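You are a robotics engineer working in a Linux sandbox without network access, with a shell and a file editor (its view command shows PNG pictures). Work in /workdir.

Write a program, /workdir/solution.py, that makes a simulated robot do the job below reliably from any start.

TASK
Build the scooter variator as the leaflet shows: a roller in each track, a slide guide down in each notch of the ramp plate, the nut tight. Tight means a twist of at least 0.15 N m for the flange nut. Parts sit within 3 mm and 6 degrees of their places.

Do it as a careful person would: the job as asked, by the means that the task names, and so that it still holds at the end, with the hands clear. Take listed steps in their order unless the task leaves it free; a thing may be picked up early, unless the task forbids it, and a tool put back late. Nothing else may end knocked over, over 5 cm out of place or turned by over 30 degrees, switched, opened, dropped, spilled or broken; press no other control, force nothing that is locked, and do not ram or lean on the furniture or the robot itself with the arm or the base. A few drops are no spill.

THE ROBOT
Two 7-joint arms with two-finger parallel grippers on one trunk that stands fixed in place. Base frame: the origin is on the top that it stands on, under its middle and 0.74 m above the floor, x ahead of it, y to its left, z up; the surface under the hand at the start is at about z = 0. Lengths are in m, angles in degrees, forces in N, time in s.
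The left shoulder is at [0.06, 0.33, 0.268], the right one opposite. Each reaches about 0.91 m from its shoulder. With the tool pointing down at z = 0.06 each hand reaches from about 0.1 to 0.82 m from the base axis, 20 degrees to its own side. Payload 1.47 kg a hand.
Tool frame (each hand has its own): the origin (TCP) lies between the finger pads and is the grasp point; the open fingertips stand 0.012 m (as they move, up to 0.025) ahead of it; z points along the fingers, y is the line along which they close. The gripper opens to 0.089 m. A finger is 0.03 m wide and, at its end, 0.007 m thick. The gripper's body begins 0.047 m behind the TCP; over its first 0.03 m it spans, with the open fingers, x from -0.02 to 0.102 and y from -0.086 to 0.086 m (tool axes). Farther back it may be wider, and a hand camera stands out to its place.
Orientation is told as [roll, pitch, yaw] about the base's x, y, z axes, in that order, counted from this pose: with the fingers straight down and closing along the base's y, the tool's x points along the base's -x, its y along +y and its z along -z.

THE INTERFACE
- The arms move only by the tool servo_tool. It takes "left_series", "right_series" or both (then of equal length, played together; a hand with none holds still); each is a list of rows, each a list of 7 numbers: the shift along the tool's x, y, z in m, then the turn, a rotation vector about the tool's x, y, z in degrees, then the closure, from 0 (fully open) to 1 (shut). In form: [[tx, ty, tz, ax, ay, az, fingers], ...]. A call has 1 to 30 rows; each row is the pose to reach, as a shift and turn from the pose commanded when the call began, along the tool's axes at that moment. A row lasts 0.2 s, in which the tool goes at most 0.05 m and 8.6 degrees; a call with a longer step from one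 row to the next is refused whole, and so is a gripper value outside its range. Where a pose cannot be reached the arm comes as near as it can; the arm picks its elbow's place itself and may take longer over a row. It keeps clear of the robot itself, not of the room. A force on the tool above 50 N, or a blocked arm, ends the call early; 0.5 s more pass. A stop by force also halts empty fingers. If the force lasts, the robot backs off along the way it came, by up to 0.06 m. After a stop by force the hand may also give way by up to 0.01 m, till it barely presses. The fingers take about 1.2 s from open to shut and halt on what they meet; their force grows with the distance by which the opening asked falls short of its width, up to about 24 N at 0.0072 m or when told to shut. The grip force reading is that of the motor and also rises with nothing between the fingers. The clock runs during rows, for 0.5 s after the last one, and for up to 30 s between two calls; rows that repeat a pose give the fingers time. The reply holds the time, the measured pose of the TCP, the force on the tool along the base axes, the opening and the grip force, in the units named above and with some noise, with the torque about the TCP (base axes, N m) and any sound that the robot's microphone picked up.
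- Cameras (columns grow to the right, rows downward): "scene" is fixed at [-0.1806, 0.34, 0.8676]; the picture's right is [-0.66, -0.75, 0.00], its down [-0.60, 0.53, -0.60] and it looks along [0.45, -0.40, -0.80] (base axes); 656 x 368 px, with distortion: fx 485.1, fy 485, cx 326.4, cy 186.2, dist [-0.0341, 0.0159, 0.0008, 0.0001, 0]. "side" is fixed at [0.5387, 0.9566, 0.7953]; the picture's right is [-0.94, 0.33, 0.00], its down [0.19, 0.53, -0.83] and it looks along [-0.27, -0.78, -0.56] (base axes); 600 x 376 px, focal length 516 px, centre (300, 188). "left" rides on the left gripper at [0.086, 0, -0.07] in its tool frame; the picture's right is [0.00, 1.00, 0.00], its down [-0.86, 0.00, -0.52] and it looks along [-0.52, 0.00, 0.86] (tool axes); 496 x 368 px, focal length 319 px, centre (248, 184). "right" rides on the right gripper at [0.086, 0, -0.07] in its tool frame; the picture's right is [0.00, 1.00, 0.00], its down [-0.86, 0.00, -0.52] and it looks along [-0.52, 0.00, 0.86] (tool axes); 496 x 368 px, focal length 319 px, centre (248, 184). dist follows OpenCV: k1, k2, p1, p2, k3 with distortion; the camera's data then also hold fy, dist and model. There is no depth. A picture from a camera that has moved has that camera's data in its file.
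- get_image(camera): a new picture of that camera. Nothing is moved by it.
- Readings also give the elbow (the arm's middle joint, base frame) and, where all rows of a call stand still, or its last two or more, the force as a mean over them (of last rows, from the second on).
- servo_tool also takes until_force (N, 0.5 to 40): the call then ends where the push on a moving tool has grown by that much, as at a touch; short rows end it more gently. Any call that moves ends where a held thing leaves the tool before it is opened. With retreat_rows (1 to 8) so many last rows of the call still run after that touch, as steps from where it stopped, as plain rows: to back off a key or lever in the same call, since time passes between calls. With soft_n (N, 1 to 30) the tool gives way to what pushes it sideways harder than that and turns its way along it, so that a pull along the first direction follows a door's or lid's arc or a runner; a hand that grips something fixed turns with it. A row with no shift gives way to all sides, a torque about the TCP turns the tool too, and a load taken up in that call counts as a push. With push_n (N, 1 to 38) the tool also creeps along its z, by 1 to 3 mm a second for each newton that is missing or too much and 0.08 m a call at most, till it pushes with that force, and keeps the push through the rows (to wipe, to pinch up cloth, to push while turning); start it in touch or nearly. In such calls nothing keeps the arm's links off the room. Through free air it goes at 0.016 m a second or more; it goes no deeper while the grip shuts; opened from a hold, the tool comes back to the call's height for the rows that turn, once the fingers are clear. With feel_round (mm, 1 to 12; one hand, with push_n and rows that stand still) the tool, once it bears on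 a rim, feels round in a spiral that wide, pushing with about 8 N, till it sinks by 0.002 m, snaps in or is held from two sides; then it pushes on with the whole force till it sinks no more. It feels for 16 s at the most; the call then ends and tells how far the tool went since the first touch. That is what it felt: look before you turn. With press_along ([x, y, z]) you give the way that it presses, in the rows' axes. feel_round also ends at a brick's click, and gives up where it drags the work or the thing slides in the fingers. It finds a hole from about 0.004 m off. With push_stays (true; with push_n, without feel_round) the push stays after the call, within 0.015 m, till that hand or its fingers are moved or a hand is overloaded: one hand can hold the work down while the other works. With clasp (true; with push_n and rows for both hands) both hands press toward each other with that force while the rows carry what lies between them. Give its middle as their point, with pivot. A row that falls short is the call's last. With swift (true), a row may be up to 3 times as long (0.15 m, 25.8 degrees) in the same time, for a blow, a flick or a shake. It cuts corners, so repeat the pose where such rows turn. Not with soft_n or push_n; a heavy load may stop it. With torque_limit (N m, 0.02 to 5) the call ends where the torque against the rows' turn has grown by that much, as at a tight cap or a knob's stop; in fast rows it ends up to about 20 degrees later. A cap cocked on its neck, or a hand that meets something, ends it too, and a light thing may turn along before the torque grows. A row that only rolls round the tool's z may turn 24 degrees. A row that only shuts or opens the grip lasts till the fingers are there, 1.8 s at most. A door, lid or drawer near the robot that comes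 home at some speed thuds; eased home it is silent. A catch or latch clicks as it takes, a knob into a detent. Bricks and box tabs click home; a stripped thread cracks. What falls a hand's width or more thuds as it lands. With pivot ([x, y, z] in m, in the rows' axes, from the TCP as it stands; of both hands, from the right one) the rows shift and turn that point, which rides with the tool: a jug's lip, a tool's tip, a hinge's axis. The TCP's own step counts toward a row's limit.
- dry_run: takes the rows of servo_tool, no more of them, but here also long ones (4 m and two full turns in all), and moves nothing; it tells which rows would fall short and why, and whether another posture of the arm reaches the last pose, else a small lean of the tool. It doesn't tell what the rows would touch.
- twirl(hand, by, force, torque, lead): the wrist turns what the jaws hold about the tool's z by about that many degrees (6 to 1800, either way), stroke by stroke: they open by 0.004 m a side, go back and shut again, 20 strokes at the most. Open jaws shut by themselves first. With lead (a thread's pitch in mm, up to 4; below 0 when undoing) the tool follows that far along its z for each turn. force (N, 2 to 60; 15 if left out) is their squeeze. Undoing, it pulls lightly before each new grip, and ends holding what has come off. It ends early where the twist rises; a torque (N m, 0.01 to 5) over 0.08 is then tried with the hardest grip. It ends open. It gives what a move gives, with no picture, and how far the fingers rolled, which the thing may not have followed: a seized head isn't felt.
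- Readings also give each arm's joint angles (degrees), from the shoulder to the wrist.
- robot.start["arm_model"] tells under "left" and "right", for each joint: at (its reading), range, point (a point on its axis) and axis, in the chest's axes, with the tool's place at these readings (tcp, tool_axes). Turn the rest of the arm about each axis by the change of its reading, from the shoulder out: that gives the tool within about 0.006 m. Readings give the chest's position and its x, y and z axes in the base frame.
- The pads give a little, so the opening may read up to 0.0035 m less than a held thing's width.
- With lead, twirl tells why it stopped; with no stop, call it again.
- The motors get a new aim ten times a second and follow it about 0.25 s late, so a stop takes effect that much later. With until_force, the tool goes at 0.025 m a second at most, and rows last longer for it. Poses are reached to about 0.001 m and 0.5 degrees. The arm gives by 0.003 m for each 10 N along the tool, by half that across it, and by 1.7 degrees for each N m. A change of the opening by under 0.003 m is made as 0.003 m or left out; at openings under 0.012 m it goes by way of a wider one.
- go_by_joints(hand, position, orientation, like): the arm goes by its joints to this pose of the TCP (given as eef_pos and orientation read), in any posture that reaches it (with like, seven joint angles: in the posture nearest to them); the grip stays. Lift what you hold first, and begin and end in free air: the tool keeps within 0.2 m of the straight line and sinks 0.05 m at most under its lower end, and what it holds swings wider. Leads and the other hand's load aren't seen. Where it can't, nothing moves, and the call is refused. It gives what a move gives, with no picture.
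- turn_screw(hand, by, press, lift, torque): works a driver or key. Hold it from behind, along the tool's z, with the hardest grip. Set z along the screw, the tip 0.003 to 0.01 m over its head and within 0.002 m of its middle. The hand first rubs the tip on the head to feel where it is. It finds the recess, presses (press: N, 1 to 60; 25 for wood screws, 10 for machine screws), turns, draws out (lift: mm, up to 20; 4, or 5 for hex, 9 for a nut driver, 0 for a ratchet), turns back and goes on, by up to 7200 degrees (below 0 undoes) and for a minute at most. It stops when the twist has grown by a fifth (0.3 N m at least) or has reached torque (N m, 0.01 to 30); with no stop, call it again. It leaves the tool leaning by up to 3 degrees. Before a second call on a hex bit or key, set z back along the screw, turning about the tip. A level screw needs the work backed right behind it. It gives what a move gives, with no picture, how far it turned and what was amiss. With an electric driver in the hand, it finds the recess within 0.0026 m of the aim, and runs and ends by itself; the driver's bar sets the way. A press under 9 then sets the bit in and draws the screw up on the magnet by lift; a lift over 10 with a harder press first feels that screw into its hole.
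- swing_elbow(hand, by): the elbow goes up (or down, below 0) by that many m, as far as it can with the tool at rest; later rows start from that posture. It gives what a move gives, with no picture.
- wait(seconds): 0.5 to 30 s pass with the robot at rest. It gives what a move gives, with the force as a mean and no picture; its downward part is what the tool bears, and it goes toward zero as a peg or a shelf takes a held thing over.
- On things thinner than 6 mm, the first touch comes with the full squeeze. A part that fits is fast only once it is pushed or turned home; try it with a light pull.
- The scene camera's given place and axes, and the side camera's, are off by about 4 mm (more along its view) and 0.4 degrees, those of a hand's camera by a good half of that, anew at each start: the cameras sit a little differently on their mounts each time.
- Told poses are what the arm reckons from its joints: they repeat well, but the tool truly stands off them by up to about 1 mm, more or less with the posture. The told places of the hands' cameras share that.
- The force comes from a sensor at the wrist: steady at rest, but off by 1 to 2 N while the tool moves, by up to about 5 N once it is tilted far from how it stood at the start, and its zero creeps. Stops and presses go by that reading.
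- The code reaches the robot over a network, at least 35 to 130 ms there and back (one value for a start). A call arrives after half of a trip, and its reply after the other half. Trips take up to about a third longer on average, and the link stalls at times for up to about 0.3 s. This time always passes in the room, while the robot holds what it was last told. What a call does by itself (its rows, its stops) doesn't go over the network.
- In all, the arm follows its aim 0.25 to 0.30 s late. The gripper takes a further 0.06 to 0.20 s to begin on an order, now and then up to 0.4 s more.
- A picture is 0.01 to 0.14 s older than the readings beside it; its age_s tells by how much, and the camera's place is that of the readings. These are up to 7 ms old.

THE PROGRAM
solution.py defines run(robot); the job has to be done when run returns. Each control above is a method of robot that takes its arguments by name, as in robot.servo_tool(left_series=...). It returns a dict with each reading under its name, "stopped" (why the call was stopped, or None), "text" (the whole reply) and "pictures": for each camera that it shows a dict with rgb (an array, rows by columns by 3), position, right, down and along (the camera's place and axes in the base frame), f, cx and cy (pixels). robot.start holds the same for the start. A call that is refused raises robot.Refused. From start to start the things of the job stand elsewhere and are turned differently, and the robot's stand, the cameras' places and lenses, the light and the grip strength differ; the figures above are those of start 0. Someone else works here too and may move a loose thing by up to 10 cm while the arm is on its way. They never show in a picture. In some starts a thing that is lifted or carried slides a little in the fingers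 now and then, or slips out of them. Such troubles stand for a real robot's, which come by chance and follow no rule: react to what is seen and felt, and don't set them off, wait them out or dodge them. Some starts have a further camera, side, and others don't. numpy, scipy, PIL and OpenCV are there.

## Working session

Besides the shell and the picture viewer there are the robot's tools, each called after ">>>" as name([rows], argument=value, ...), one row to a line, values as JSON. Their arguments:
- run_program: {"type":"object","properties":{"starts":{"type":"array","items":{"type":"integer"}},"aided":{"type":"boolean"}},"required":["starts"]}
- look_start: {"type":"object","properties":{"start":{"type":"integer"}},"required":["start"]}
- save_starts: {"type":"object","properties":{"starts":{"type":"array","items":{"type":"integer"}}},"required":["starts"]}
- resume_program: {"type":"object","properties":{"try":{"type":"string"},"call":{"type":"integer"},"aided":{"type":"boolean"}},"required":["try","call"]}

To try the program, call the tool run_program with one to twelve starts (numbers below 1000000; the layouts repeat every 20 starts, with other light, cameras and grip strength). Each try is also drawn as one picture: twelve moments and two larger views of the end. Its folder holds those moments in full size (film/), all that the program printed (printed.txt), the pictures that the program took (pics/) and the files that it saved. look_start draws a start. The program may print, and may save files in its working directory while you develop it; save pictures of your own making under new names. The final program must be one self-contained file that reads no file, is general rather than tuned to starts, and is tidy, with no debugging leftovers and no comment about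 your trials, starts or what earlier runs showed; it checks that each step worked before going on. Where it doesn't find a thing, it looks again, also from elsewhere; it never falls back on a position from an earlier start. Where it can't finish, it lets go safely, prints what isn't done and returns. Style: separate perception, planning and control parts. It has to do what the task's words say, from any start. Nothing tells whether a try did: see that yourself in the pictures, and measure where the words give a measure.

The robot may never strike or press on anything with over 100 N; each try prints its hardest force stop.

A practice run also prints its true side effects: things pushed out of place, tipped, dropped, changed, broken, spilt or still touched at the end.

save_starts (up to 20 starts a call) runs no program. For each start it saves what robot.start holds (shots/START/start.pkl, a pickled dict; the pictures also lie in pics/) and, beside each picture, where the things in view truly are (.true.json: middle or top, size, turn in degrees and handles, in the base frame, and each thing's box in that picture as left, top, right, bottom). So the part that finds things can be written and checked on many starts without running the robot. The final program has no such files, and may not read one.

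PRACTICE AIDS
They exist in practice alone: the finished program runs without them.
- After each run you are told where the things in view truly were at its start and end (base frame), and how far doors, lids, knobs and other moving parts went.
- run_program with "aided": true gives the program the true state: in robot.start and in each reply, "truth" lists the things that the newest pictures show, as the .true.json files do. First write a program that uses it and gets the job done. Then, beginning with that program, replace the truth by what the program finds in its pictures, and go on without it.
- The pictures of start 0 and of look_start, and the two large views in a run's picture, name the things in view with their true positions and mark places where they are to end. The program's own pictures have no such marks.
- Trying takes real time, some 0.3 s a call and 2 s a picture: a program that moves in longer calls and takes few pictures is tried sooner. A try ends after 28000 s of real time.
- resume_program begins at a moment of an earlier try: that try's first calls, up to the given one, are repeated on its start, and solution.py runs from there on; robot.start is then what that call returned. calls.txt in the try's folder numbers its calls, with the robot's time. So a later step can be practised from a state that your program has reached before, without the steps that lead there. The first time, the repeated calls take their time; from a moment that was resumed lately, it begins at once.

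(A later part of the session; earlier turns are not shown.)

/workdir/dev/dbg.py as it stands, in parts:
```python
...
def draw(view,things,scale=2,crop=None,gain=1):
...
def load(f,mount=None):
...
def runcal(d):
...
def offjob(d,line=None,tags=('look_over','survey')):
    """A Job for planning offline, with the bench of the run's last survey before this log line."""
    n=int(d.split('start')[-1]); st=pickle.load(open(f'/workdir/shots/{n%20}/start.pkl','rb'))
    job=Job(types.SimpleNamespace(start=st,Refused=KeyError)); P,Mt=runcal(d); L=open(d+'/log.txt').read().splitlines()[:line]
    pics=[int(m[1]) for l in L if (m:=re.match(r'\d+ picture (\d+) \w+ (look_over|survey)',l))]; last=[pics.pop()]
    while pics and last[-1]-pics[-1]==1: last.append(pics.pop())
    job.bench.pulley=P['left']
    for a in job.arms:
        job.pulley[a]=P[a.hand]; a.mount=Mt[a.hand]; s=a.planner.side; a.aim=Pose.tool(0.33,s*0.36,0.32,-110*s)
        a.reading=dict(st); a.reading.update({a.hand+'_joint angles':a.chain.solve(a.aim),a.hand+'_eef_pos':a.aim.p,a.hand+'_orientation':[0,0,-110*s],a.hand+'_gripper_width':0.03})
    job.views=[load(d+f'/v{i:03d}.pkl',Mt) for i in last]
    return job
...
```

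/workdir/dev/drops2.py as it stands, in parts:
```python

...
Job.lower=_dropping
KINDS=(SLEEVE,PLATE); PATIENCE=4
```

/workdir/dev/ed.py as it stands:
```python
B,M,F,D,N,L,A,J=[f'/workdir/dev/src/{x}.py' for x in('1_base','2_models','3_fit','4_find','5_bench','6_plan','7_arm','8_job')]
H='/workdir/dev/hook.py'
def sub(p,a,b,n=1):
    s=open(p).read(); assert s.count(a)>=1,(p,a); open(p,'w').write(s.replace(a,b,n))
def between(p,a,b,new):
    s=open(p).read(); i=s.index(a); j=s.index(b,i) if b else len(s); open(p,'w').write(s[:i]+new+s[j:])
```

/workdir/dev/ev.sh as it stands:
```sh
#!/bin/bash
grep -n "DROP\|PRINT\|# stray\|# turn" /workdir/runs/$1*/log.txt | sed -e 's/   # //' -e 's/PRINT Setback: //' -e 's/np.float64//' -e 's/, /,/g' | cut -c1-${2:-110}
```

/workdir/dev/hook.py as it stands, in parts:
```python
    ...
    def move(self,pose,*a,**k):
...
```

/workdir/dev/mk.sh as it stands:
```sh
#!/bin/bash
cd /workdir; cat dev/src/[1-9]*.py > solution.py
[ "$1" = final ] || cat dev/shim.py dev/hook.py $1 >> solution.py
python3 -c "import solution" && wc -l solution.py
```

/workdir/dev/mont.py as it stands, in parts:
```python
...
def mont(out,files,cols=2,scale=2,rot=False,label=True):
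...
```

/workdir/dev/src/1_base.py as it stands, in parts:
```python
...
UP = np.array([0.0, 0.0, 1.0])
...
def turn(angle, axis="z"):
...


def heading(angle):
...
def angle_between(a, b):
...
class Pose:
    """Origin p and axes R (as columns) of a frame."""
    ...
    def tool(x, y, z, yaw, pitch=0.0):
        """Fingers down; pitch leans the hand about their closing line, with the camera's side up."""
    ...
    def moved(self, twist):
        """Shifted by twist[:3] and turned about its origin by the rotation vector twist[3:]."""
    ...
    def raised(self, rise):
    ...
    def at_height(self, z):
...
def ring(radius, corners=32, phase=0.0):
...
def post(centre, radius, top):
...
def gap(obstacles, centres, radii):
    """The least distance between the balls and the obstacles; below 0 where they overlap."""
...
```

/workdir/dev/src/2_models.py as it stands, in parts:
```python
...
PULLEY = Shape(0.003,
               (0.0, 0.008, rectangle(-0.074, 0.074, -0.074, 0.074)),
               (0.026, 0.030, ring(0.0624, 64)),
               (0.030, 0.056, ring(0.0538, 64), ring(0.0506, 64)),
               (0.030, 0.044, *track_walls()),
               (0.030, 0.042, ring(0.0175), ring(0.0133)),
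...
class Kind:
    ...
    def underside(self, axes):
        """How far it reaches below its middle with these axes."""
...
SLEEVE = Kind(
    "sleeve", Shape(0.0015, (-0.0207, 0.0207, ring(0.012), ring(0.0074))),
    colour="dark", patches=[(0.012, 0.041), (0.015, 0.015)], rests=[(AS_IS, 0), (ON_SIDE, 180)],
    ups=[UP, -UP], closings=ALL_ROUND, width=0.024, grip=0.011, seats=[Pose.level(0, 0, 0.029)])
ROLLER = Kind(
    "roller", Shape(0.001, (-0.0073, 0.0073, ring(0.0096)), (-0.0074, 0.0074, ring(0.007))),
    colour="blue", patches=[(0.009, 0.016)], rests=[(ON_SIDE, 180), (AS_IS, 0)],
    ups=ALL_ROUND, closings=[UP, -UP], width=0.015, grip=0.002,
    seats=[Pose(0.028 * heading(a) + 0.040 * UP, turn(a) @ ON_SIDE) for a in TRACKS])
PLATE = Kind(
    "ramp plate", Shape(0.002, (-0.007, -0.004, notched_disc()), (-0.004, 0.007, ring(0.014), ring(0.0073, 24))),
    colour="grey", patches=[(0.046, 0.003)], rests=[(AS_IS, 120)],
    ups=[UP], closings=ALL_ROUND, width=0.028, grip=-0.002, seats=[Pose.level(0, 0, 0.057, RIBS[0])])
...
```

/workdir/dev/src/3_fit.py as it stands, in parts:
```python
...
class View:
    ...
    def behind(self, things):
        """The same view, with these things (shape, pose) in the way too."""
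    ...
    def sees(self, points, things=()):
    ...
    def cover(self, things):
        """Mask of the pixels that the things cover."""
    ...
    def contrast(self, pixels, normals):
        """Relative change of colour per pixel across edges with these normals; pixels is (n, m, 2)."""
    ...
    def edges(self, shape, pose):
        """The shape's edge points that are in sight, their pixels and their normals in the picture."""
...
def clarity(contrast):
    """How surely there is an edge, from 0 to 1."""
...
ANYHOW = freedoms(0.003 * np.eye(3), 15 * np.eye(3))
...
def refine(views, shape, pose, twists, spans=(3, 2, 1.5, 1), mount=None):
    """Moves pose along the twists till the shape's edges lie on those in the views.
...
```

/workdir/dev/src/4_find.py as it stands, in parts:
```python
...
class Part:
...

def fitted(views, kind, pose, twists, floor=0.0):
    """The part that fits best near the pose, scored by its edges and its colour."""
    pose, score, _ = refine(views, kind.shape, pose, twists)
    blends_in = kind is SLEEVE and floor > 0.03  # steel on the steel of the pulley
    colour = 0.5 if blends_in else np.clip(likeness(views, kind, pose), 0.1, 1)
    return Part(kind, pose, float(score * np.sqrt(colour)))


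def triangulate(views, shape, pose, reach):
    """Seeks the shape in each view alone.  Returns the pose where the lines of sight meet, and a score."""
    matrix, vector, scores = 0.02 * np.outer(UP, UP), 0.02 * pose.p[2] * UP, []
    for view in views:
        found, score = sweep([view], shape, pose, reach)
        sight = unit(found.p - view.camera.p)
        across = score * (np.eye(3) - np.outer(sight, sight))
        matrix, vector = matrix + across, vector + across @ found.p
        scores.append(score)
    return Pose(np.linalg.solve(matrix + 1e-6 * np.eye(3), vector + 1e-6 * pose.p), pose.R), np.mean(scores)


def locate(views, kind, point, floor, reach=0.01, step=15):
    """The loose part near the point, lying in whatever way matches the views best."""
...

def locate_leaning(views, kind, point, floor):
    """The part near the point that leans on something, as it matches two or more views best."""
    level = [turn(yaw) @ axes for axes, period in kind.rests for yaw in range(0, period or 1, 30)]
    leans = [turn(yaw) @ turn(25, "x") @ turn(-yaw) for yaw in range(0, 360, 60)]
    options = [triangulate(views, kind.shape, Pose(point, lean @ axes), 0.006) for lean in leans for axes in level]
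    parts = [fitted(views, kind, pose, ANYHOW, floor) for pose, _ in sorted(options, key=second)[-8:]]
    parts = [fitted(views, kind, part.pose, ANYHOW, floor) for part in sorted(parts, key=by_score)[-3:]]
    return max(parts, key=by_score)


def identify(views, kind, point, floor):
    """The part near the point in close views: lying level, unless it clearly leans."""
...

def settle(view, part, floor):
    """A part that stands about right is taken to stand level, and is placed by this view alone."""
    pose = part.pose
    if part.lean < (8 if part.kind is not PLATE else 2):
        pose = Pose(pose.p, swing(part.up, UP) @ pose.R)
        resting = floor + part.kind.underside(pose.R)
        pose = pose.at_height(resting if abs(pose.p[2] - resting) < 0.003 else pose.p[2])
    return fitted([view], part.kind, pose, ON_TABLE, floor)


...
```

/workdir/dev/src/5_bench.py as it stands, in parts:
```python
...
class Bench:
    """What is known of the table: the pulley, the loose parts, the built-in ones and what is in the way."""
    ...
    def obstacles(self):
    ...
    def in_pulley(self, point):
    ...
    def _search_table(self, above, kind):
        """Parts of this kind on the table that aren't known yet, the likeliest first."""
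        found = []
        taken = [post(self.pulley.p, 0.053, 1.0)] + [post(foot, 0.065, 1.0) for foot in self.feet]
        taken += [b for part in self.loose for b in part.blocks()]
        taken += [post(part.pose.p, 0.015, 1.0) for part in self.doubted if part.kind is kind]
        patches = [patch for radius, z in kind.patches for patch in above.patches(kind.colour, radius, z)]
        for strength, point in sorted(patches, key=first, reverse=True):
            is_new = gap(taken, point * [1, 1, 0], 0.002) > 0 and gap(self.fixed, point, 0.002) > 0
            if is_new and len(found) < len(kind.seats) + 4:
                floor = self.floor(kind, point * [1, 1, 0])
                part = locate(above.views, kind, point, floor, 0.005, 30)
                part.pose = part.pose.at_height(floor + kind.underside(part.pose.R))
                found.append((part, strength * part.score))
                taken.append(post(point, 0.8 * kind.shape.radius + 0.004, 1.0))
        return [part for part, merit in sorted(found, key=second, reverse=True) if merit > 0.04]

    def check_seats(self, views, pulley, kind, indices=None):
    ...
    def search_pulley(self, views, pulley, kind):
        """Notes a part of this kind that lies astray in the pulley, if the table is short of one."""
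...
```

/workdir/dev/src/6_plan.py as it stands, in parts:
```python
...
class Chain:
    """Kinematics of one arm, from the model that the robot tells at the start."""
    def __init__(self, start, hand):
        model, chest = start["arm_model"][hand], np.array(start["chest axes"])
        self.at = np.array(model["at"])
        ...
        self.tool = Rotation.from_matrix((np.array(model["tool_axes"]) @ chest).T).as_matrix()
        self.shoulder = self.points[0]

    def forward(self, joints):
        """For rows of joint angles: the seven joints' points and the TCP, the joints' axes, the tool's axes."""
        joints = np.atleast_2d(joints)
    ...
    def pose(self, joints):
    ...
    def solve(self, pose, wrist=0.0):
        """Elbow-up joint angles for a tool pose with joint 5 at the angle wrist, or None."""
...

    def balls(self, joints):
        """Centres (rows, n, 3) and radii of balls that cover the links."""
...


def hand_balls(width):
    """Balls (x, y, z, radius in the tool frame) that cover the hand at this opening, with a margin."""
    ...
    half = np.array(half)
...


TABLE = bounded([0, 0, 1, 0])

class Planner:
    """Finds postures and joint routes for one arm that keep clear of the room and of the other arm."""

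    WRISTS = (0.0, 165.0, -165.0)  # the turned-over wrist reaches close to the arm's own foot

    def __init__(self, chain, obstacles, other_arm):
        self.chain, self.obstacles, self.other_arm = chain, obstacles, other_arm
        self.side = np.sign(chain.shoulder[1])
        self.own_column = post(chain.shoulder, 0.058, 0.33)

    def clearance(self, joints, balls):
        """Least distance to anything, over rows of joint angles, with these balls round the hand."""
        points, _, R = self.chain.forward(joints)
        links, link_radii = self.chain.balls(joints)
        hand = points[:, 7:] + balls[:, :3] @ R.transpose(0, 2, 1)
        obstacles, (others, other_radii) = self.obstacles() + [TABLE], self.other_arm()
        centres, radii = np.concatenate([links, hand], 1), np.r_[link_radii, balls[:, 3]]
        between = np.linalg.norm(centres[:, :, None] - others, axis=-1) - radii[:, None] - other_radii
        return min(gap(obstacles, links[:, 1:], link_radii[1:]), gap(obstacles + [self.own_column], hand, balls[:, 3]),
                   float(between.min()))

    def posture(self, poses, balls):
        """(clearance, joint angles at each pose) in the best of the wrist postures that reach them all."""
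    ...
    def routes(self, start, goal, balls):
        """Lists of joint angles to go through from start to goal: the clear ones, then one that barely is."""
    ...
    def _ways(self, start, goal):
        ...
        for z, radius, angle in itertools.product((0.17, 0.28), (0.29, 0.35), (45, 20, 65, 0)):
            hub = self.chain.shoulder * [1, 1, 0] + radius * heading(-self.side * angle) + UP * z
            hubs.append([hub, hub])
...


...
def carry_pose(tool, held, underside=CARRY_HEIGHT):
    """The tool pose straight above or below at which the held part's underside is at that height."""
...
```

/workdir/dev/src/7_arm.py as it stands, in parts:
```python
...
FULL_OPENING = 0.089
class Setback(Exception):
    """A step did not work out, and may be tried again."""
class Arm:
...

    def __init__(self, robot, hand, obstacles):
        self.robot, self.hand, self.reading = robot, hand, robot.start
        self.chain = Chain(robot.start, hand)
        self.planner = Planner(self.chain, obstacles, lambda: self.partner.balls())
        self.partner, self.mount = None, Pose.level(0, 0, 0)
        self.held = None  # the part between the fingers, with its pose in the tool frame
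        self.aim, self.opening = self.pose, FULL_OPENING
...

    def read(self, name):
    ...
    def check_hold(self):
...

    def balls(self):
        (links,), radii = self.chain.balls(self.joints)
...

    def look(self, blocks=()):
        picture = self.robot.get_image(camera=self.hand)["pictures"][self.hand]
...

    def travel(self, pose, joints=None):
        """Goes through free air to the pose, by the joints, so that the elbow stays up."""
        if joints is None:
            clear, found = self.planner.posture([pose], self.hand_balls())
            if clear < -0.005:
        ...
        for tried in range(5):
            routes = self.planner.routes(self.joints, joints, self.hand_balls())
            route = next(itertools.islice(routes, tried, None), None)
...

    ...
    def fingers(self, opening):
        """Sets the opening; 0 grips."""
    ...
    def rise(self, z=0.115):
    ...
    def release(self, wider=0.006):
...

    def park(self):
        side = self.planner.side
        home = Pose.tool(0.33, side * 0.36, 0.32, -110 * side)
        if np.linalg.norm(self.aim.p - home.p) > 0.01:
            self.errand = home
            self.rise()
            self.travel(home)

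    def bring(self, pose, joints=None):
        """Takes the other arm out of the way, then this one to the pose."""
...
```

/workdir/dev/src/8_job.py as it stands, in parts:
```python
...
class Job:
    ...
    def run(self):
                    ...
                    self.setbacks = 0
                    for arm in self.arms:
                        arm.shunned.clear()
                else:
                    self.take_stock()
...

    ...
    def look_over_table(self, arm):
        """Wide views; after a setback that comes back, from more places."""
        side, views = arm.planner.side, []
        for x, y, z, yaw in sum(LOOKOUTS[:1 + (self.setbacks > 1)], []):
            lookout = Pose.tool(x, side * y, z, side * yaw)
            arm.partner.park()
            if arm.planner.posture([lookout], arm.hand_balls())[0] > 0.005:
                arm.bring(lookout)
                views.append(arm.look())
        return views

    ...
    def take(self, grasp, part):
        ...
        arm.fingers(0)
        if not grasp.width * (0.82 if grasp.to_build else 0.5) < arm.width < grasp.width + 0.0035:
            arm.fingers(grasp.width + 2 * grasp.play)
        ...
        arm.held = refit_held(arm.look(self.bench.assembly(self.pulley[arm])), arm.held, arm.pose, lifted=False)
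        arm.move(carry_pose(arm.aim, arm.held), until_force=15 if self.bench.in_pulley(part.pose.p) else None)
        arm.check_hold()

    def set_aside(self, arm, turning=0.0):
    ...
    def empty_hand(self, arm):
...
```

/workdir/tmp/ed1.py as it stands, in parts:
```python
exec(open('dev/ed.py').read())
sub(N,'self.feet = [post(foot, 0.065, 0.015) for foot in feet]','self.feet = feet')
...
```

```bash
cd /workdir && cat > tmp/t13.py <<'E'
exec(open('/workdir/dev/dbg.py').read())
from multiprocessing import Pool
C=[('029_start2',(86,87),PLATE,[.212,-.157,.007],0),('029_start2',(110,111),PLATE,[.2117,-.1585,.007],0),
('029_start5',(50,51),PLATE,[.4648,.037,.007],0),('029_start5',(75,76),PLATE,[.4608,.0168,.007],0),('029_start5',(75,77),PLATE,[.4597,.015,.022],0),('029_start5',(75,78),PLATE,[.4597,.015,.022],0),
('029_start16',(24,25,26,27),SLEEVE,[.383,-.01,.05],.044),('029_start16',(49,50,51,52),SLEEVE,[.379,.004,.05],.044),('029_start16',(73,74,75,76),SLEEVE,[.379,.004,.05],.044),
('029_start16',(24,25,26,27),SLEEVE,[.327,-.01,.05],.044),('029_start16',(49,50,51,52),SLEEVE,[.331,.004,.05],.044),('028_start16',(68,69,70,71),SLEEVE,[.341,.014,.05],.044),
('028_start18',(74,75,76,77),ROLLER,[.386,.107,.052],.044),('028_start18',(78,79),ROLLER,[.3816,.108,.052],.044),('028_start18',(96,97,98,99),ROLLER,[.386,.107,.052],.044)]
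def one(c):
    d,ids,kind,p,fl=c; d='runs/'+d; P,Mt=runcal(d); V=[load(d+f'/v{i:03d}.pkl',Mt) for i in ids]; V=[v.behind([(PULLEY,P[v.hand])]) for v in V]
    t=time.time(); r=identify(V,kind,np.array(p),fl); s=settle(V[-1],r,fl)
    return f"{d[5:]} {ids} {kind.name[:5]} {(r.pose.p*1e3).round(1)} tilt {angle_between(r.pose.R[:,2],UP):.0f} sc {r.score:.2f} settle {s.score:.2f} t {time.time()-t:.1f}",[draw(v,[(kind.shape,r.pose)],1,110) for v in V[:2]]
for d in {c[0] for c in C}: runcal('runs/'+d)
with Pool(4) as p: R=p.map(one,C)
for r in R: print(r[0])
mont('tmp/a.png',sum((r[1] for r in R),[]),8,1)
E
nproc; free -g | head -2; OMP_NUM_THREADS=1 python3 tmp/t13.py
```

```text
2
               total        used        free      shared  buff/cache   available
Mem:               3           0           3           0           0           3
029_start2 (86, 87) ramp  [ 211.6 -156.4   10.4] tilt 2 sc 0.30 settle 0.34 t 2.1
029_start2 (110, 111) ramp  [ 208.1 -158.8   22.4] tilt 18 sc 0.74 settle 0.73 t 2.3
029_start5 (50, 51) ramp  [462.9  38.2  13.3] tilt 7 sc 0.55 settle 0.37 t 1.0
029_start5 (75, 76) ramp  [459.   14.7  21.8] tilt 22 sc 0.32 settle 0.31 t 1.9
029_start5 (75, 77) ramp  [465.1  17.9   6.8] tilt 5 sc 0.18 settle 0.17 t 1.8
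029_start5 (75, 78) ramp  [458.5  14.8  17.9] tilt 24 sc 0.22 settle 0.23 t 2.1
029_start16 (24, 25, 26, 27) sleev [388.8   1.   56. ] tilt 66 sc 0.15 settle 0.13 t 2.9
029_start16 (49, 50, 51, 52) sleev [387.7   1.8  59.7] tilt 65 sc 0.21 settle 0.31 t 3.3
029_start16 (73, 74, 75, 76) sleev [386.7   2.   58.5] tilt 68 sc 0.13 settle 0.15 t 3.1
029_start16 (24, 25, 26, 27) sleev [327.3 -12.6  47.9] tilt 91 sc 0.12 settle 0.09 t 3.2
029_start16 (49, 50, 51, 52) sleev [330.7   3.6  53.1] tilt 89 sc 0.11 settle 0.07 t 3.3
028_start16 (68, 69, 70, 71) sleev [341.6   4.3  55.2] tilt 91 sc 0.17 settle 0.19 t 3.2
028_start18 (74, 75, 76, 77) rolle [385.9 107.2  46.3] tilt 35 sc 0.50 settle 0.66 t 2.8
028_start18 (78, 79) rolle [386.3 107.1  45.9] tilt 36 sc 0.52 settle 0.45 t 1.6
028_start18 (96, 97, 98, 99) rolle [385.5 106.8  46.1] tilt 36 sc 0.50 settle 0.66 t 1.2
```

```bash
cd /workdir && sed -i 's/    d,ids,kind,p,fl=c;/    d,ids,kind,p,fl=C[c];/; s/Pool(4) as p: R=p.map(one,C)/Pool(2) as p: R=p.map(one,range(len(C)))/' tmp/t13.py && python3 - <<'E'
exec(open('dev/ed.py').read())
between(D,'def fitted(','def triangulate','''def opacity(views, kind, pose):
    """How surely the known edges are gone that a part at this pose would hide."""
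    shown = [[0.5]]
    for view in views:
        for block_shape, block_pose in view.blocks:
            points, pixels, normals = view.edges(block_shape, block_pose)
            hidden = ~view.sees(points, [(kind.shape, pose)])
            if hidden.any():
                shown.append(clarity(view.contrast(pixels[hidden, None], normals[hidden]))[:, 0])
    return float(1 - 2.5 * np.concatenate(shown).mean())


def fitted(views, kind, pose, twists, floor=0.0):
    """The part that fits best near the pose, scored by its edges and its face."""
    pose, score, _ = refine(views, kind.shape, pose, twists)
    face = opacity if kind is SLEEVE and floor > 0.03 else likeness  # colour can't tell it from the pulley
    return Part(kind, pose, float(score * np.sqrt(np.clip(face(views, kind, pose), 0.1, 1))))


''')
between(D,'def locate_leaning(','def settle','''def leaning_round(pose, lean, count):
    """The pose, leant by this angle toward so many sides."""
    return [pose.moved(np.r_[0, 0, 0, np.radians(lean) * side, 0]) for side in ring(1.0, count)]


def locate_leaning(views, level, floor):
    """A part that leans on something, from the pose in which it would lie level; it takes two or more views."""
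    kind = level.kind
    poses = leaning_round(level.pose, 12, 8) + leaning_round(level.pose, 24, 12) + leaning_round(level.pose, 38, 12)
    for axes, period in kind.rests:
        for yaw in range(0, period or 1, 30):
            poses += leaning_round(Pose(level.pose.p, turn(yaw) @ axes), 25, 6)
    for reach, spread in ((0.01, 9), (0.003, 0)):
        options = sorted((triangulate(views, kind.shape, pose, reach) for pose in poses), key=second)[-8:]
        poses = [pose for pose, _ in options]
        poses += [leant for pose in poses for leant in leaning_round(pose, spread, 6) if spread]
    parts = sorted((fitted(views, kind, pose, ANYHOW, floor) for pose in poses), key=by_score)
    return max((fitted(views, kind, part.pose, ANYHOW, floor) for part in parts[-3:]), key=by_score)


def identify(views, kind, point, floor):
    """The part near the point in close views: lying level, unless it clearly leans."""
    level = locate(views, kind, point, floor)
    if len(views) < 2 or level.score > 0.4:
        return level
    leaning = locate_leaning(views, level, floor)
    return leaning if leaning.score > 1.15 * level.score else level


''')
E
OMP_NUM_THREADS=1 python3 tmp/t13.py
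```

```text
029_start2 (86, 87) ramp  [ 208.6 -157.1   23. ] tilt 18 sc 0.63 settle 0.69 t 1.9
029_start2 (110, 111) ramp  [ 211.4 -157.9   10.2] tilt 1 sc 0.33 settle 0.35 t 1.9
029_start5 (50, 51) ramp  [462.9  38.2  13.3] tilt 7 sc 0.55 settle 0.69 t 0.6
029_start5 (75, 76) ramp  [459.7  14.9  22.2] tilt 19 sc 0.50 settle 0.52 t 1.8
029_start5 (75, 77) ramp  [459.5  15.3  21.2] tilt 18 sc 0.46 settle 0.56 t 1.5
029_start5 (75, 78) ramp  [459.7  15.1  22.4] tilt 19 sc 0.50 settle 0.60 t 1.7
029_start16 (24, 25, 26, 27) sleev [388.9   2.   59.9] tilt 57 sc 0.29 settle 0.47 t 3.6
029_start16 (49, 50, 51, 52) sleev [388.2   0.   54.2] tilt 69 sc 0.25 settle 0.19 t 3.9
029_start16 (73, 74, 75, 76) sleev [387.    0.3  61.8] tilt 60 sc 0.19 settle 0.14 t 3.6
029_start16 (24, 25, 26, 27) sleev [327.6 -13.2  42.1] tilt 91 sc 0.14 settle 0.08 t 3.7
029_start16 (49, 50, 51, 52) sleev [327.9   2.4  44.5] tilt 90 sc 0.13 settle 0.14 t 4.0
028_start16 (68, 69, 70, 71) sleev [341.6   4.3  55.2] tilt 91 sc 0.29 settle 0.44 t 3.8
028_start18 (74, 75, 76, 77) rolle [386.  107.3  46.1] tilt 35 sc 0.51 settle 0.66 t 2.6
028_start18 (78, 79) rolle [386.3 107.1  45.9] tilt 35 sc 0.52 settle 0.48 t 1.5
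028_start18 (96, 97, 98, 99) rolle [385.4 106.7  46.3] tilt 36 sc 0.51 settle 0.68 t 2.4
```

```bash
cd /workdir && python3 - <<'E'
exec(open('dev/ed.py').read())
sub(D,"""    for reach, spread in ((0.01, 9), (0.003, 0)):""","""    poses = [pose.at_height(floor + kind.underside(pose.R)) for pose in poses]
    for reach, spread in ((0.01, 9), (0.003, 0)):""")
s=open('tmp/t13.py').read()
s=s.replace("t {time.time()-t:.1f}","t {time.time()-t:.1f} edge {refine(V,kind.shape,r.pose,ANYHOW)[1]:.2f} clar {(1-opacity(V,kind,r.pose))/2.5:.2f}")
open('tmp/t13.py','w').write(s)
E
OMP_NUM_THREADS=1 python3 tmp/t13.py
```

```text
029_start2 (86, 87) ramp  [ 208.5 -157.1   23. ] tilt 18 sc 0.63 settle 0.68 t 1.9 edge 0.72 clar 0.10
029_start2 (110, 111) ramp  [ 208.1 -158.8   22.4] tilt 18 sc 0.74 settle 0.74 t 1.9 edge 0.82 clar 0.11
029_start5 (50, 51) ramp  [462.9  38.2  13.3] tilt 7 sc 0.55 settle 0.69 t 0.6 edge 0.63 clar 0.10
029_start5 (75, 76) ramp  [459.6  14.9  22.2] tilt 19 sc 0.50 settle 0.52 t 1.9 edge 0.54 clar 0.16
029_start5 (75, 77) ramp  [459.5  15.   22.1] tilt 18 sc 0.57 settle 0.63 t 1.6 edge 0.59 clar 0.12
029_start5 (75, 78) ramp  [459.7  15.1  22.4] tilt 19 sc 0.49 settle 0.60 t 2.0 edge 0.51 clar 0.08
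029_start16 (24, 25, 26, 27) sleev [384.1  -0.1  60.9] tilt 73 sc 0.15 settle 0.13 t 3.8 edge 0.38 clar 0.34
029_start16 (49, 50, 51, 52) sleev [388.    1.9  59.7] tilt 55 sc 0.39 settle 0.36 t 4.3 edge 0.60 clar 0.24
029_start16 (73, 74, 75, 76) sleev [382.6  -0.1  59.4] tilt 86 sc 0.12 settle 0.09 t 3.9 edge 0.36 clar 0.36
029_start16 (24, 25, 26, 27) sleev [327.3 -12.6  47.9] tilt 91 sc 0.12 settle 0.09 t 3.9 edge 0.33 clar 0.74
029_start16 (49, 50, 51, 52) sleev [330.7   3.6  53.1] tilt 89 sc 0.11 settle 0.07 t 4.2 edge 0.30 clar 0.71
028_start16 (68, 69, 70, 71) sleev [341.6   4.3  55.2] tilt 91 sc 0.29 settle 0.44 t 4.3 edge 0.54 clar 0.29
028_start18 (74, 75, 76, 77) rolle [385.9 107.3  46.2] tilt 35 sc 0.51 settle 0.66 t 3.0 edge 0.64 clar 0.39
028_start18 (78, 79) rolle [386.3 107.1  45.9] tilt 35 sc 0.52 settle 0.45 t 1.7 edge 0.69 clar 0.37
028_start18 (96, 97, 98, 99) rolle [385.4 106.8  46.3] tilt 36 sc 0.51 settle 0.67 t 2.8 edge 0.66 clar 0.33
```

```bash
cd /workdir && python3 - <<'E'
exec(open('dev/ed.py').read())
sub(D,"return float(1 - 2.5 * np.concatenate(shown).mean())","return float(1 - np.concatenate(shown).mean() / 0.75)")
# the partner counts as parked while planning; routes see where it really is
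between(L,"class Planner:","    def clearance",'''class Planner:
    """Finds postures and joint routes for one arm that keep clear of the room and of the other arm."""

    WRISTS = (0.0, 165.0, -165.0)  # the turned-over wrist reaches close to the arm's own foot

    def __init__(self, chain, obstacles, other_arm):
        """obstacles() lists what is in the room; other_arm is the centres and radii of balls that cover it."""
        self.chain, self.obstacles, self.other_arm = chain, obstacles, other_arm
        self.own_column = post(chain.shoulder, 0.058, 0.33)

''')
sub(L,'''        points, _, R = self.chain.forward(joints)
        links, link_radii = self.chain.balls(joints)
        hand = points[:, 7:] + balls[:, :3] @ R.transpose(0, 2, 1)
        obstacles, (others, other_radii) = self.obstacles() + [TABLE], self.other_arm()
        centres, radii = np.concatenate([links, hand], 1), np.r_[link_radii, balls[:, 3]]
        between = np.linalg.norm(centres[:, :, None] - others, axis=-1) - radii[:, None] - other_radii
        return min(gap(obstacles, links[:, 1:], link_radii[1:]), gap(obstacles + [self.own_column], hand, balls[:, 3]),
                   float(between.min()))
''','''        centres, radii = self.chain.cover(joints, balls)
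        others, other_radii = self.other_arm
        between = np.linalg.norm(centres[:, :, None] - others, axis=-1) - radii[:, None] - other_radii
        return min(gap(self.obstacles() + [TABLE], centres[:, 1:], radii[1:]),
                   gap([self.own_column], centres[:, -len(balls):], balls[:, 3]), float(between.min()))
''')
between(L,"    def balls(self, joints):","def hand_balls",'''    def cover(self, joints, balls):
        """Centres (rows, n, 3) and radii of balls that cover the links, then of these balls round the hand."""
        points, _, R = self.forward(joints)
        shoulder, elbow, wrist, tcp = points[:, 0], points[:, 3], points[:, 4], points[:, 7]
        links = [shoulder + (elbow - shoulder) * t for t in (0.0, 0.35, 0.7)] + [elbow]
        links += [elbow + (wrist - elbow) * t for t in (0.3, 0.6, 1.0)]
        links += [tcp - R[:, :, 2] * z for z in (0.25, 0.18)]
        hand = tcp[:, None] + balls[:, :3] @ R.transpose(0, 2, 1)
        radii = np.r_[0.12, 0.09, 0.09, 0.11, 0.09, 0.09, 0.10, 0.055, 0.05, balls[:, 3]]
        return np.concatenate([np.stack(links, 1), hand], 1), radii


''')
sub(L,"        self.shoulder = self.points[0]\n","""        self.shoulder = self.points[0]
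        self.side = np.sign(self.shoulder[1])
        self.home = Pose.tool(0.33, 0.36 * self.side, 0.32, -110 * self.side)  # out of the other arm's way
""")
sub(L,"heading(-self.side * angle)","heading(-self.chain.side * angle)")
between(A,"    def __init__(self, robot, hand, obstacles):","        self.partner, self.mount",'''    def __init__(self, robot, hand, obstacles):
        self.robot, self.hand, self.reading = robot, hand, robot.start
        self.chain, other = (Chain(robot.start, name) for name in (hand, "left" if hand == "right" else "right"))
        parked = other.cover(other.solve(other.home), hand_balls(FULL_OPENING))
        self.planner = Planner(self.chain, obstacles, parked)
''')
between(A,"    def balls(self):","    def look(","")
sub(A,'''        if joints is None:
            clear, found = self.planner.posture([pose], self.hand_balls())''','''        partner = self.partner.chain.cover(self.partner.joints, self.partner.hand_balls())
        planner = Planner(self.chain, self.planner.obstacles, partner)
        if joints is None:
            clear, found = planner.posture([pose], self.hand_balls())''')
sub(A,"routes = self.planner.routes(self.joints","routes = planner.routes(self.joints")
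between(A,"    def park(self):","    def bring",'''    def park(self):
        if np.linalg.norm(self.aim.p - self.chain.home.p) > 0.01:
            self.errand = self.chain.home
            self.rise()
            self.travel(self.chain.home)

''')
sub(J,"side, views = arm.planner.side, []","side, views = arm.chain.side, []")
sub(J,"""            arm.partner.park()
            if arm.planner.posture([lookout]""","""            if arm.planner.posture([lookout]""")
# lifting
sub(J,"""        if not grasp.width * (0.82 if grasp.to_build else 0.5) < arm.width < grasp.width + 0.0035:""",
"""        least = 0.82 * grasp.width if grasp.to_build else 0.7 * min(grasp.width, kind.width)
        if not least < arm.width < grasp.width + 0.0035:""")
sub(J,"""        arm.move(carry_pose(arm.aim, arm.held), until_force=15 if self.bench.in_pulley(part.pose.p) else None)
        arm.check_hold()
""","""        if arm.move(arm.aim.raised(0.02), until_force=15) and arm.width > 0.005:
            arm.release(0.01)
            raise Setback(f"the {kind.name} is stuck")
        arm.move(carry_pose(arm.aim, arm.held))
        arm.check_hold()
""")
sub(J,"""        for arm in self.arms:
            self.empty_hand(arm)
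        wide""","""        for arm in self.arms:
            self.empty_hand(arm)
        wide""")
sub(J,"""                arm.bring(lookout)
""","""                arm.bring(lookout)
                arm.fingers(0.06)
""")
between(N,"        for strength, point in sorted(patches, key=first, reverse=True):\n            is_new","        return [part for part, merit",'''        for strength, point in sorted(patches, key=first, reverse=True):
            if len(found) >= len(kind.seats) + (4 if any(part.score > 0.45 for part, _ in found) else 20):
                break
            if gap(taken, point * [1, 1, 0], 0.002) > 0 and gap(self.fixed, point, 0.002) > 0:
                floor = self.floor(kind, point * [1, 1, 0])
                part = locate(above.views, kind, point, floor, 0.005, 30)
                part.pose = part.pose.at_height(floor + kind.underside(part.pose.R))
                found.append((part, strength * part.score))
                taken.append(post(point, 0.8 * kind.shape.radius + 0.004, 1.0))
''')
sub('/workdir/dev/dbg.py',"s=a.planner.side","s=a.chain.side")
E
cat > tmp/t14.py <<'E'
exec(open('/workdir/dev/dbg.py').read())
from multiprocessing import Pool
C=[('029_start16',(24,25,26,27)),('029_start16',(49,50,51,52)),('029_start16',(73,74,75,76)),('028_start16',(68,69,70,71)),('028_start16',(92,93,94,95)),('029_start16',(7,8,9,10)),('029_start2',(11,12,13,14))]
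def one(c):
    d,ids=C[c]; d='runs/'+d; P,Mt=runcal(d); V=[load(d+f'/v{i:03d}.pkl',Mt) for i in ids]
    b=Bench([]); b.pulley=P[V[0].hand]; t=time.time(); b.search_pulley(V,b.pulley,SLEEVE)
    return d,ids,[((r.pose.p*1e3).round(1),round(angle_between(r.pose.R[:,2],UP)),round(r.score,2)) for r in b.loose],round(time.time()-t)
with Pool(2) as p:
    for r in p.map(one,range(len(C)),1): print(*r)
E
OMP_NUM_THREADS=1 python3 tmp/t14.py
```

```text
runs/029_start16 (24, 25, 26, 27) [(array([387.5,   1.8,  60.2]), 60, 0.36)] 46
runs/029_start16 (49, 50, 51, 52) [(array([388. ,   1.9,  59.7]), 55, 0.51)] 48
runs/029_start16 (73, 74, 75, 76) [] 45
runs/028_start16 (68, 69, 70, 71) [(array([341.4,   4.3,  55.3]), 91, 0.42)] 42
runs/028_start16 (92, 93, 94, 95) [(array([341.9,   4.5,  55.1]), 92, 0.44)] 46
runs/029_start16 (7, 8, 9, 10) [] 49
runs/029_start2 (11, 12, 13, 14) [] 44
```

```bash
cd /workdir && sed -i 's/arm.fingers(0.06)/arm.fingers(FULL_OPENING)/' dev/src/8_job.py && sed -i 's/; PATIENCE=4/; PATIENCE=6/' dev/drops2.py && dev/mk.sh dev/drops2.py
```

```text
1800 solution.py
```

>>> run_program(starts=[16,19,2,5], aided=true)

```text
start 16: the program ran to its end; ended at 655 s after 333 calls; force stops 0; side effects: none; picture: runs/030_start16/film.png
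truly, at the start (base frame, m): steel sleeve middle [0.194, 0.146, 0.021], turned 73.0 degrees; roller weight middle [0.321, 0.258, 0.016], turned -8.0 degrees; roller weight middle [0.315, 0.214, 0.016], turned -8.0 degrees; roller weight middle [0.308, 0.171, 0.016], turned -8.0 degrees; roller weight middle [0.378, 0.249, 0.016], turned 172.0 degrees; roller weight middle [0.371, 0.206, 0.016], turned 172.0 degrees; roller weight middle [0.365, 0.162, 0.016], turned 172.0 degrees; ramp plate middle [0.371, -0.301, 0.007], turned -130.0 degrees; slide guide middle [0.355, -0.193, 0.009], turned -101.0 degrees; slide guide middle [0.475, 0.202, 0.009], turned 101.0 degrees; flange nut middle [0.259, -0.137, 0.006], turned 79.0 degrees; leaflet middle [0.611, 0.082, 0.133], turned -87.0 degrees; new brake pad middle [0.395, 0.556, 0.031], turned -90.0 degrees; pad stand middle [0.395, 0.58, 0.01], turned -90.0 degrees; new brake pad middle [0.395, 0.604, 0.031], turned 90.0 degrees; leaflet middle [0.624, 0.67, 0.133], turned -90.0 degrees
truly, at the end (base frame, m): 
Setback: the sleeve slipped out of the fingers.
Setback: the ramp plate slipped out of the fingers.
Setback: the ramp plate slipped out of the fingers.
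Setback: no ramp plate is in sight.
Setback: no ramp plate is in sight.
Setback: no ramp plate is in sight.
Setback: no ramp plate is in sight.
Not done: 1 x ramp plate.

start 19: the program ran to its end; ended at 1198 s after 580 calls; force stops 0; side effects: none; picture: runs/030_start19/film.png
truly, at the start (base frame, m): steel sleeve middle [0.107, -0.089, 0.021], turned -12.0 degrees; roller weight middle [0.169, 0.139, 0.016], turned -18.0 degrees; roller weight middle [0.155, 0.097, 0.016], turned -18.0 degrees; roller weight middle [0.141, 0.055, 0.016], turned -18.0 degrees; roller weight middle [0.223, 0.121, 0.016], turned 162.0 degrees; roller weight middle [0.209, 0.079, 0.016], turned 162.0 degrees; roller weight middle [0.196, 0.037, 0.016], turned 162.0 degrees; ramp plate middle [0.243, -0.41, 0.007], turned 133.0 degrees; slide guide middle [0.346, -0.285, 0.009], turned 34.0 degrees; slide guide middle [0.442, 0.152, 0.009], turned 2.0 degrees; slide guide middle [0.33, 0.073, 0.009], turned -29.0 degrees; flange nut middle [0.299, 0.022, 0.006], turned 90.0 degrees; leaflet middle [0.523, -0.146, 0.133], turned -99.0 degrees; roller board middle [0.182, 0.088, 0.004], turned -108.0 degrees; new brake pad middle [0.345, 0.456, 0.031], turned -90.0 degrees
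truly, at the end (base frame, m): steel sleeve middle [0.305, -0.11, 0.029], turned -46.0 degrees; roller weight middle [0.169, 0.139, 0.016], turned -18.0 degrees; roller weight middle [0.155, 0.097, 0.016], turned -18.0 degrees; roller weight middle [0.141, 0.055, 0.016], turned -18.0 degrees; roller weight middle [0.223, 0.121, 0.016], turned 162.0 degrees; roller weight middle [0.209, 0.079, 0.016], turned 162.0 degrees; roller weight middle [0.196, 0.037, 0.016], turned 162.0 degrees; ramp plate middle [0.376, -0.185, 0.023], turned -159.0 degrees; slide guide middle [0.346, -0.285, 0.009], turned 34.0 degrees; slide guide middle [0.442, 0.152, 0.009], turned 2.0 degrees; slide guide middle [0.33, 0.073, 0.009], turned -29.0 degrees; flange nut middle [0.299, 0.022, 0.006], turned 90.0 degrees; new brake pad middle [0.345, 0.456, 0.031], turned -90.0 degrees; new brake pad middle [0.345, 0.504, 0.031], turned 90.0 degrees; pad stand middle [0.345, 0.48, 0.01], turned -90.0 degrees; pad pin middle [0.225, 0.496, 0.016], turned -88.0 degrees
Setback: the sleeve slipped out of the fingers.
Setback: no hand can take the sleeve.
Setback: no hand can take the sleeve.
Setback: the sleeve isn't where it was seen.
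Setback: no hand can take the sleeve.
Setback: the ramp plate slipped out of the fingers.
Setback: the ramp plate isn't where it was seen.
Setback: no ramp plate is in sight.
Setback: the ramp plate isn't where it was seen.
Setback: no ramp plate is in sight.
Setback: the ramp plate isn't where it was seen.
Not done: 1 x ramp plate.

start 2: the program ran to its end; ended at 692 s after 381 calls; force stops 0; side effects: none; picture: runs/030_start2/film.png
truly, at the start (base frame, m): steel sleeve middle [0.263, -0.267, 0.021], turned 122.0 degrees; roller weight middle [0.29, 0.147, 0.016], turned 13.0 degrees; roller weight middle [0.3, 0.104, 0.016], turned 13.0 degrees; roller weight middle [0.31, 0.061, 0.016], turned 13.0 degrees; roller weight middle [0.345, 0.16, 0.016], turned -167.0 degrees; roller weight middle [0.356, 0.118, 0.016], turned -167.0 degrees; roller weight middle [0.366, 0.075, 0.016], turned -167.0 degrees; ramp plate middle [0.386, -0.311, 0.007], turned 150.0 degrees; slide guide middle [0.421, -0.099, 0.009], turned 69.0 degrees; slide guide middle [0.15, -0.147, 0.009], turned 17.0 degrees; slide guide middle [0.212, -0.002, 0.009], turned 85.0 degrees; flange nut middle [0.416, -0.158, 0.006], turned -32.0 degrees; leaflet middle [0.571, -0.115, 0.133], turned -90.0 degrees; roller board middle [0.328, 0.111, 0.004], turned -77.0 degrees
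truly, at the end (base frame, m): 
Setback: the sleeve slipped out of the fingers.
Setback: no hand can take the sleeve.
Setback: the ramp plate slipped out of the fingers.
Setback: the ramp plate slipped out of the fingers.
Setback: the ramp plate isn't where it was seen.
The variator is built and its nut is tight.

start 5: the program ran to its end; ended at 914 s after 491 calls; force stops 0; side effects: none; picture: runs/030_start5/film.png
truly, at the start (base frame, m): steel sleeve middle [0.385, -0.2, 0.021], turned 53.0 degrees; roller weight middle [0.182, 0.182, 0.016], turned -13.0 degrees; roller weight middle [0.172, 0.139, 0.016], turned -13.0 degrees; roller weight middle [0.162, 0.096, 0.016], turned -13.0 degrees; roller weight middle [0.238, 0.169, 0.016], turned 167.0 degrees; roller weight middle [0.228, 0.126, 0.016], turned 167.0 degrees; roller weight middle [0.218, 0.083, 0.016], turned 167.0 degrees; ramp plate middle [0.255, -0.226, 0.007], turned 113.0 degrees; slide guide middle [0.501, 0.062, 0.009], turned 45.0 degrees; slide guide middle [0.402, 0.107, 0.009], turned 148.0 degrees; slide guide middle [0.492, 0.25, 0.009], turned 158.0 degrees; flange nut middle [0.157, -0.054, 0.006], turned 164.0 degrees; roller board middle [0.2, 0.132, 0.004], turned -103.0 degrees; leaflet middle [0.624, -0.01, 0.133], turned -90.0 degrees
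truly, at the end (base frame, m): steel sleeve middle [0.355, -0.01, 0.029], turned -136.0 degrees; roller weight middle [0.182, 0.182, 0.016], turned -13.0 degrees; roller weight middle [0.172, 0.139, 0.016], turned -13.0 degrees; roller weight middle [0.162, 0.096, 0.016], turned -13.0 degrees; roller weight middle [0.238, 0.169, 0.016], turned 167.0 degrees; roller weight middle [0.228, 0.126, 0.016], turned 167.0 degrees; roller weight middle [0.218, 0.083, 0.016], turned 167.0 degrees; ramp plate middle [0.393, -0.171, 0.007], turned -168.0 degrees; slide guide middle [0.501, 0.062, 0.009], turned 45.0 degrees; slide guide middle [0.402, 0.107, 0.009], turned 148.0 degrees; slide guide middle [0.492, 0.25, 0.009], turned 158.0 degrees; flange nut middle [0.157, -0.054, 0.006], turned 164.0 degrees; pad pin middle [0.275, 0.596, 0.016], turned -88.0 degrees; pin rest middle [0.275, 0.594, 0.007], turned -90.0 degrees; roller board middle [0.2, 0.132, 0.004], turned -103.0 degrees
Setback: the sleeve slipped out of the fingers.
Setback: the left arm has no free way to [-0.01  0.11  0.12].
Setback: the ramp plate slipped out of the fingers.
Setback: the ramp plate slipped out of the fingers.
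Setback: the fingers missed the ramp plate.
Setback: the fingers missed the ramp plate.
Setback: the fingers missed the ramp plate.
Setback: the fingers missed the ramp plate.
Not done: 1 x ramp plate.
```

```bash
cd /workdir; for s in 16 19 2 5; do echo "== $s"; grep -n "DROP\|PRINT\|# turn\|locate ramp\|stray ramp\|loose" runs/030_start$s/log.txt | sed -e "s/('ro[^)]*),\? \?//g" -e "s/('fl[^)]*),\? \?//g" -e "s/('sli[^)]*),\? \?//g" -e 's/   # //' -e 's/PRINT Setback: //' -e 's/np.float64//' -e 's/, /,/g' | cut -c1-110 | grep -v "loose \[\]" | tail -32; done
```

```text
== 16
34:loose [('ramp p',[372,-301,10],0.39),('sleeve',[195,150,21],0.6),]
60:DROP sleeve pulley [-0.0157414  -0.04564059  0.01177805]
65:the sleeve slipped out of the fingers.
89:loose [('ramp p',[373,-301,10],0.41),('sleeve',[536,697,12],0.3),]
145:locate ramp plate [371.1,-301.0,7.0] [0.0,0.0,110.0] 0.77
150:locate ramp plate [371.2,-301.1,7.6] [-0.6,-0.5,109.9] 0.79
162:the ramp plate slipped out of the fingers.
186:loose [('ramp p',[374,-302,10],0.42),]
190:locate ramp plate [372.5,-301.1,7.0] [0.0,0.0,109.0] 0.76
195:locate ramp plate [372.4,-301.3,7.7] [-1.0,-0.2,109.1] 0.72
210:DROP ramp plate pulley [ 0.03570015 -0.02786572  0.01140136]
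215:the ramp plate slipped out of the fingers.
266:stray ramp plate [353.7,-10.1,51.0] [0.0,0.0,48.8] 0.24
267:no ramp plate is in sight.
315:stray ramp plate [353.7,-9.8,51.0] [0.0,0.0,94.3] 0.22
316:no ramp plate is in sight.
366:stray ramp plate [353.5,-10.1,51.0] [0.0,0.0,91.7] 0.24
367:no ramp plate is in sight.
415:stray ramp plate [353.6,-9.8,51.0] [0.0,0.0,70.5] 0.23
416:no ramp plate is in sight.
418:PRINT Not done: 1 x ramp plate.
== 19
156:turn None
157:no hand can take the sleeve.
205:loose [('ramp p',[243,-410,8],0.52),('sleeve',[365,683,15],0.31),]
214:the sleeve isn't where it was seen.
263:loose [('ramp p',[243,-410,8],0.55),('sleeve',[246,624,17],0.31),]
271:turn None
272:no hand can take the sleeve.
320:loose [('ramp p',[243,-410,8],0.53),('sleeve',[246,624,18],0.27),]
379:locate ramp plate [242.9,-409.5,7.0] [0.0,0.0,12.9] 0.68
392:locate ramp plate [243.1,-409.5,7.4] [0.3,0.1,12.7] 0.71
431:DROP ramp plate pulley [ 0.01109054 -0.01898215  0.01240225]
436:the ramp plate slipped out of the fingers.
460:loose [('ramp p',[292,639,7],0.15),]
461:stray ramp plate [304.7,-110.1,49.3] [-0.0,0.1,94.5] 0.18
466:locate ramp plate [302.5,633.8,7.0] [0.0,0.0,31.7] 0.07
469:locate ramp plate [275.3,640.9,46.1] [36.5,-4.6,0.4] 0.11
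470:the ramp plate isn't where it was seen.
520:stray ramp plate [305.5,-110.1,47.3] [0.1,-0.1,51.6] 0.19
521:no ramp plate is in sight.
568:loose [('ramp p',[299,641,11],0.12),]
569:stray ramp plate [305.0,-109.5,48.4] [0.3,-1.4,50.0] 0.19
574:locate ramp plate [301.5,650.2,7.0] [0.0,0.0,19.7] 0.06
577:locate ramp plate [297.5,655.1,53.3] [43.3,-16.7,28.5] 0.06
578:the ramp plate isn't where it was seen.
628:stray ramp plate [303.8,-109.7,51.0] [0.0,0.0,68.6] 0.18
629:no ramp plate is in sight.
676:loose [('ramp p',[291,641,10],0.13),]
677:stray ramp plate [305.3,-110.2,47.5] [0.5,0.0,69.5] 0.2
682:locate ramp plate [279.7,650.7,7.0] [0.0,0.0,113.7] 0.11
685:locate ramp plate [300.5,649.9,5.0] [2.2,-0.9,7.2] 0.05
686:the ramp plate isn't where it was seen.
688:PRINT Not done: 1 x ramp plate.
== 2
34:loose [('ramp p',[386,-312,9],0.48),('sleeve',[263,-268,21],0.54),]
73:DROP sleeve pulley [ 0.02677007 -0.02075692  0.01230537]
78:the sleeve slipped out of the fingers.
102:loose [('ramp p',[387,-312,9],0.49),('sleeve',[224,680,12],0.32),]
111:turn None
112:no hand can take the sleeve.
161:loose [('ramp p',[386,-312,8],0.5),('sleeve',[361,672,15],0.3),]
182:turn ('right','[332.9,-101.1,79.1] [-180.0,29.6,-121.5]',(0.0244),0.003,78)
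268:locate ramp plate [386.3,-311.4,7.0] [0.0,0.0,30.6] 0.64
273:locate ramp plate [386.3,-311.0,7.8] [-0.3,-0.3,30.2] 0.65
288:DROP ramp plate pulley [0.01500221 0.00896367 0.01170524]
293:the ramp plate slipped out of the fingers.
317:loose [('ramp p',[404,-51,14],0.57),]
321:locate ramp plate [405.3,-51.9,7.0] [0.0,0.0,67.1] 0.33
326:locate ramp plate [403.9,-50.5,14.1] [8.0,3.4,65.7] 0.57
341:DROP ramp plate pulley [0.01006682 0.00200738 0.01234488]
346:the ramp plate slipped out of the fingers.
396:loose [('ramp p',[297,643,10],0.16),]
397:stray ramp plate [308.5,-111.1,51.0] [0.0,0.0,117.5] 0.18
403:locate ramp plate [304.9,649.4,7.0] [0.0,0.0,58.8] 0.1
406:locate ramp plate [287.5,647.6,6.6] [27.0,15.6,31.6] 0.07
407:the ramp plate isn't where it was seen.
455:loose [('ramp p',[679,-403,7],0.15),]
456:stray ramp plate [305.5,-110.2,66.3] [0.2,0.1,53.6] 0.5
460:locate ramp plate [306.8,-112.4,51.0] [0.0,0.0,109.9] 0.19
465:locate ramp plate [305.5,-110.1,67.5] [-1.8,0.8,53.6] 0.43
495:PRINT The variator is built and its nut is tight.
== 5
71:the sleeve slipped out of the fingers.
103:loose [('ramp p',[253,-226,9],0.55),('sleeve',[-9,110,12],0.35),]
105:the left arm has no free way to [-0.01  0.11  0.12].
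153:loose [('ramp p',[253,-226,7],0.44),('sleeve',[535,-198,15],0.21),]
173:turn ('left','[346.0,21.5,80.9] [-180.0,0.0,-111.1]',(0.024),0.006,0)
204:turn ('left','[373.1,205.1,32.1] [180.0,33.8,-83.6]',(0.024),0.006,89)
276:locate ramp plate [255.0,-225.2,7.0] [0.0,0.0,112.8] 0.59
281:locate ramp plate [255.0,-225.1,8.1] [-0.6,-0.2,112.9] 0.64
296:DROP ramp plate pulley [-0.0120849   0.04376505  0.01194876]
301:the ramp plate slipped out of the fingers.
324:loose [('ramp p',[281,76,16],0.53),]
329:locate ramp plate [281.6,74.1,7.0] [0.0,0.0,29.9] 0.32
334:locate ramp plate [282.8,75.4,16.5] [-6.7,7.6,31.3] 0.59
349:DROP ramp plate pulley [-0.02088075 -0.03246043  0.01175767]
354:the ramp plate slipped out of the fingers.
403:loose [('ramp p',[393,-171,8],0.42),]
408:locate ramp plate [391.6,-171.2,7.0] [0.0,0.0,68.7] 0.27
413:locate ramp plate [393.1,-170.9,18.6] [-1.0,-0.5,72.2] 0.57
420:the fingers missed the ramp plate.
471:loose [('ramp p',[393,-171,8],0.41),]
475:locate ramp plate [394.3,-172.4,7.0] [0.0,0.0,68.4] 0.25
480:locate ramp plate [393.6,-171.2,18.3] [0.8,-0.7,72.0] 0.53
487:the fingers missed the ramp plate.
539:loose [('ramp p',[393,-171,8],0.42),]
544:locate ramp plate [391.4,-171.7,7.0] [0.0,0.0,74.9] 0.28
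549:locate ramp plate [393.2,-171.0,18.6] [-0.4,-0.9,72.1] 0.58
556:the fingers missed the ramp plate.
607:loose [('ramp p',[393,-171,8],0.41),]
611:locate ramp plate [388.3,-172.5,7.0] [0.0,0.0,69.1] 0.24
616:locate ramp plate [393.2,-171.1,18.6] [0.1,-1.4,72.0] 0.54
623:the fingers missed the ramp plate.
627:PRINT Not done: 1 x ramp plate.
```

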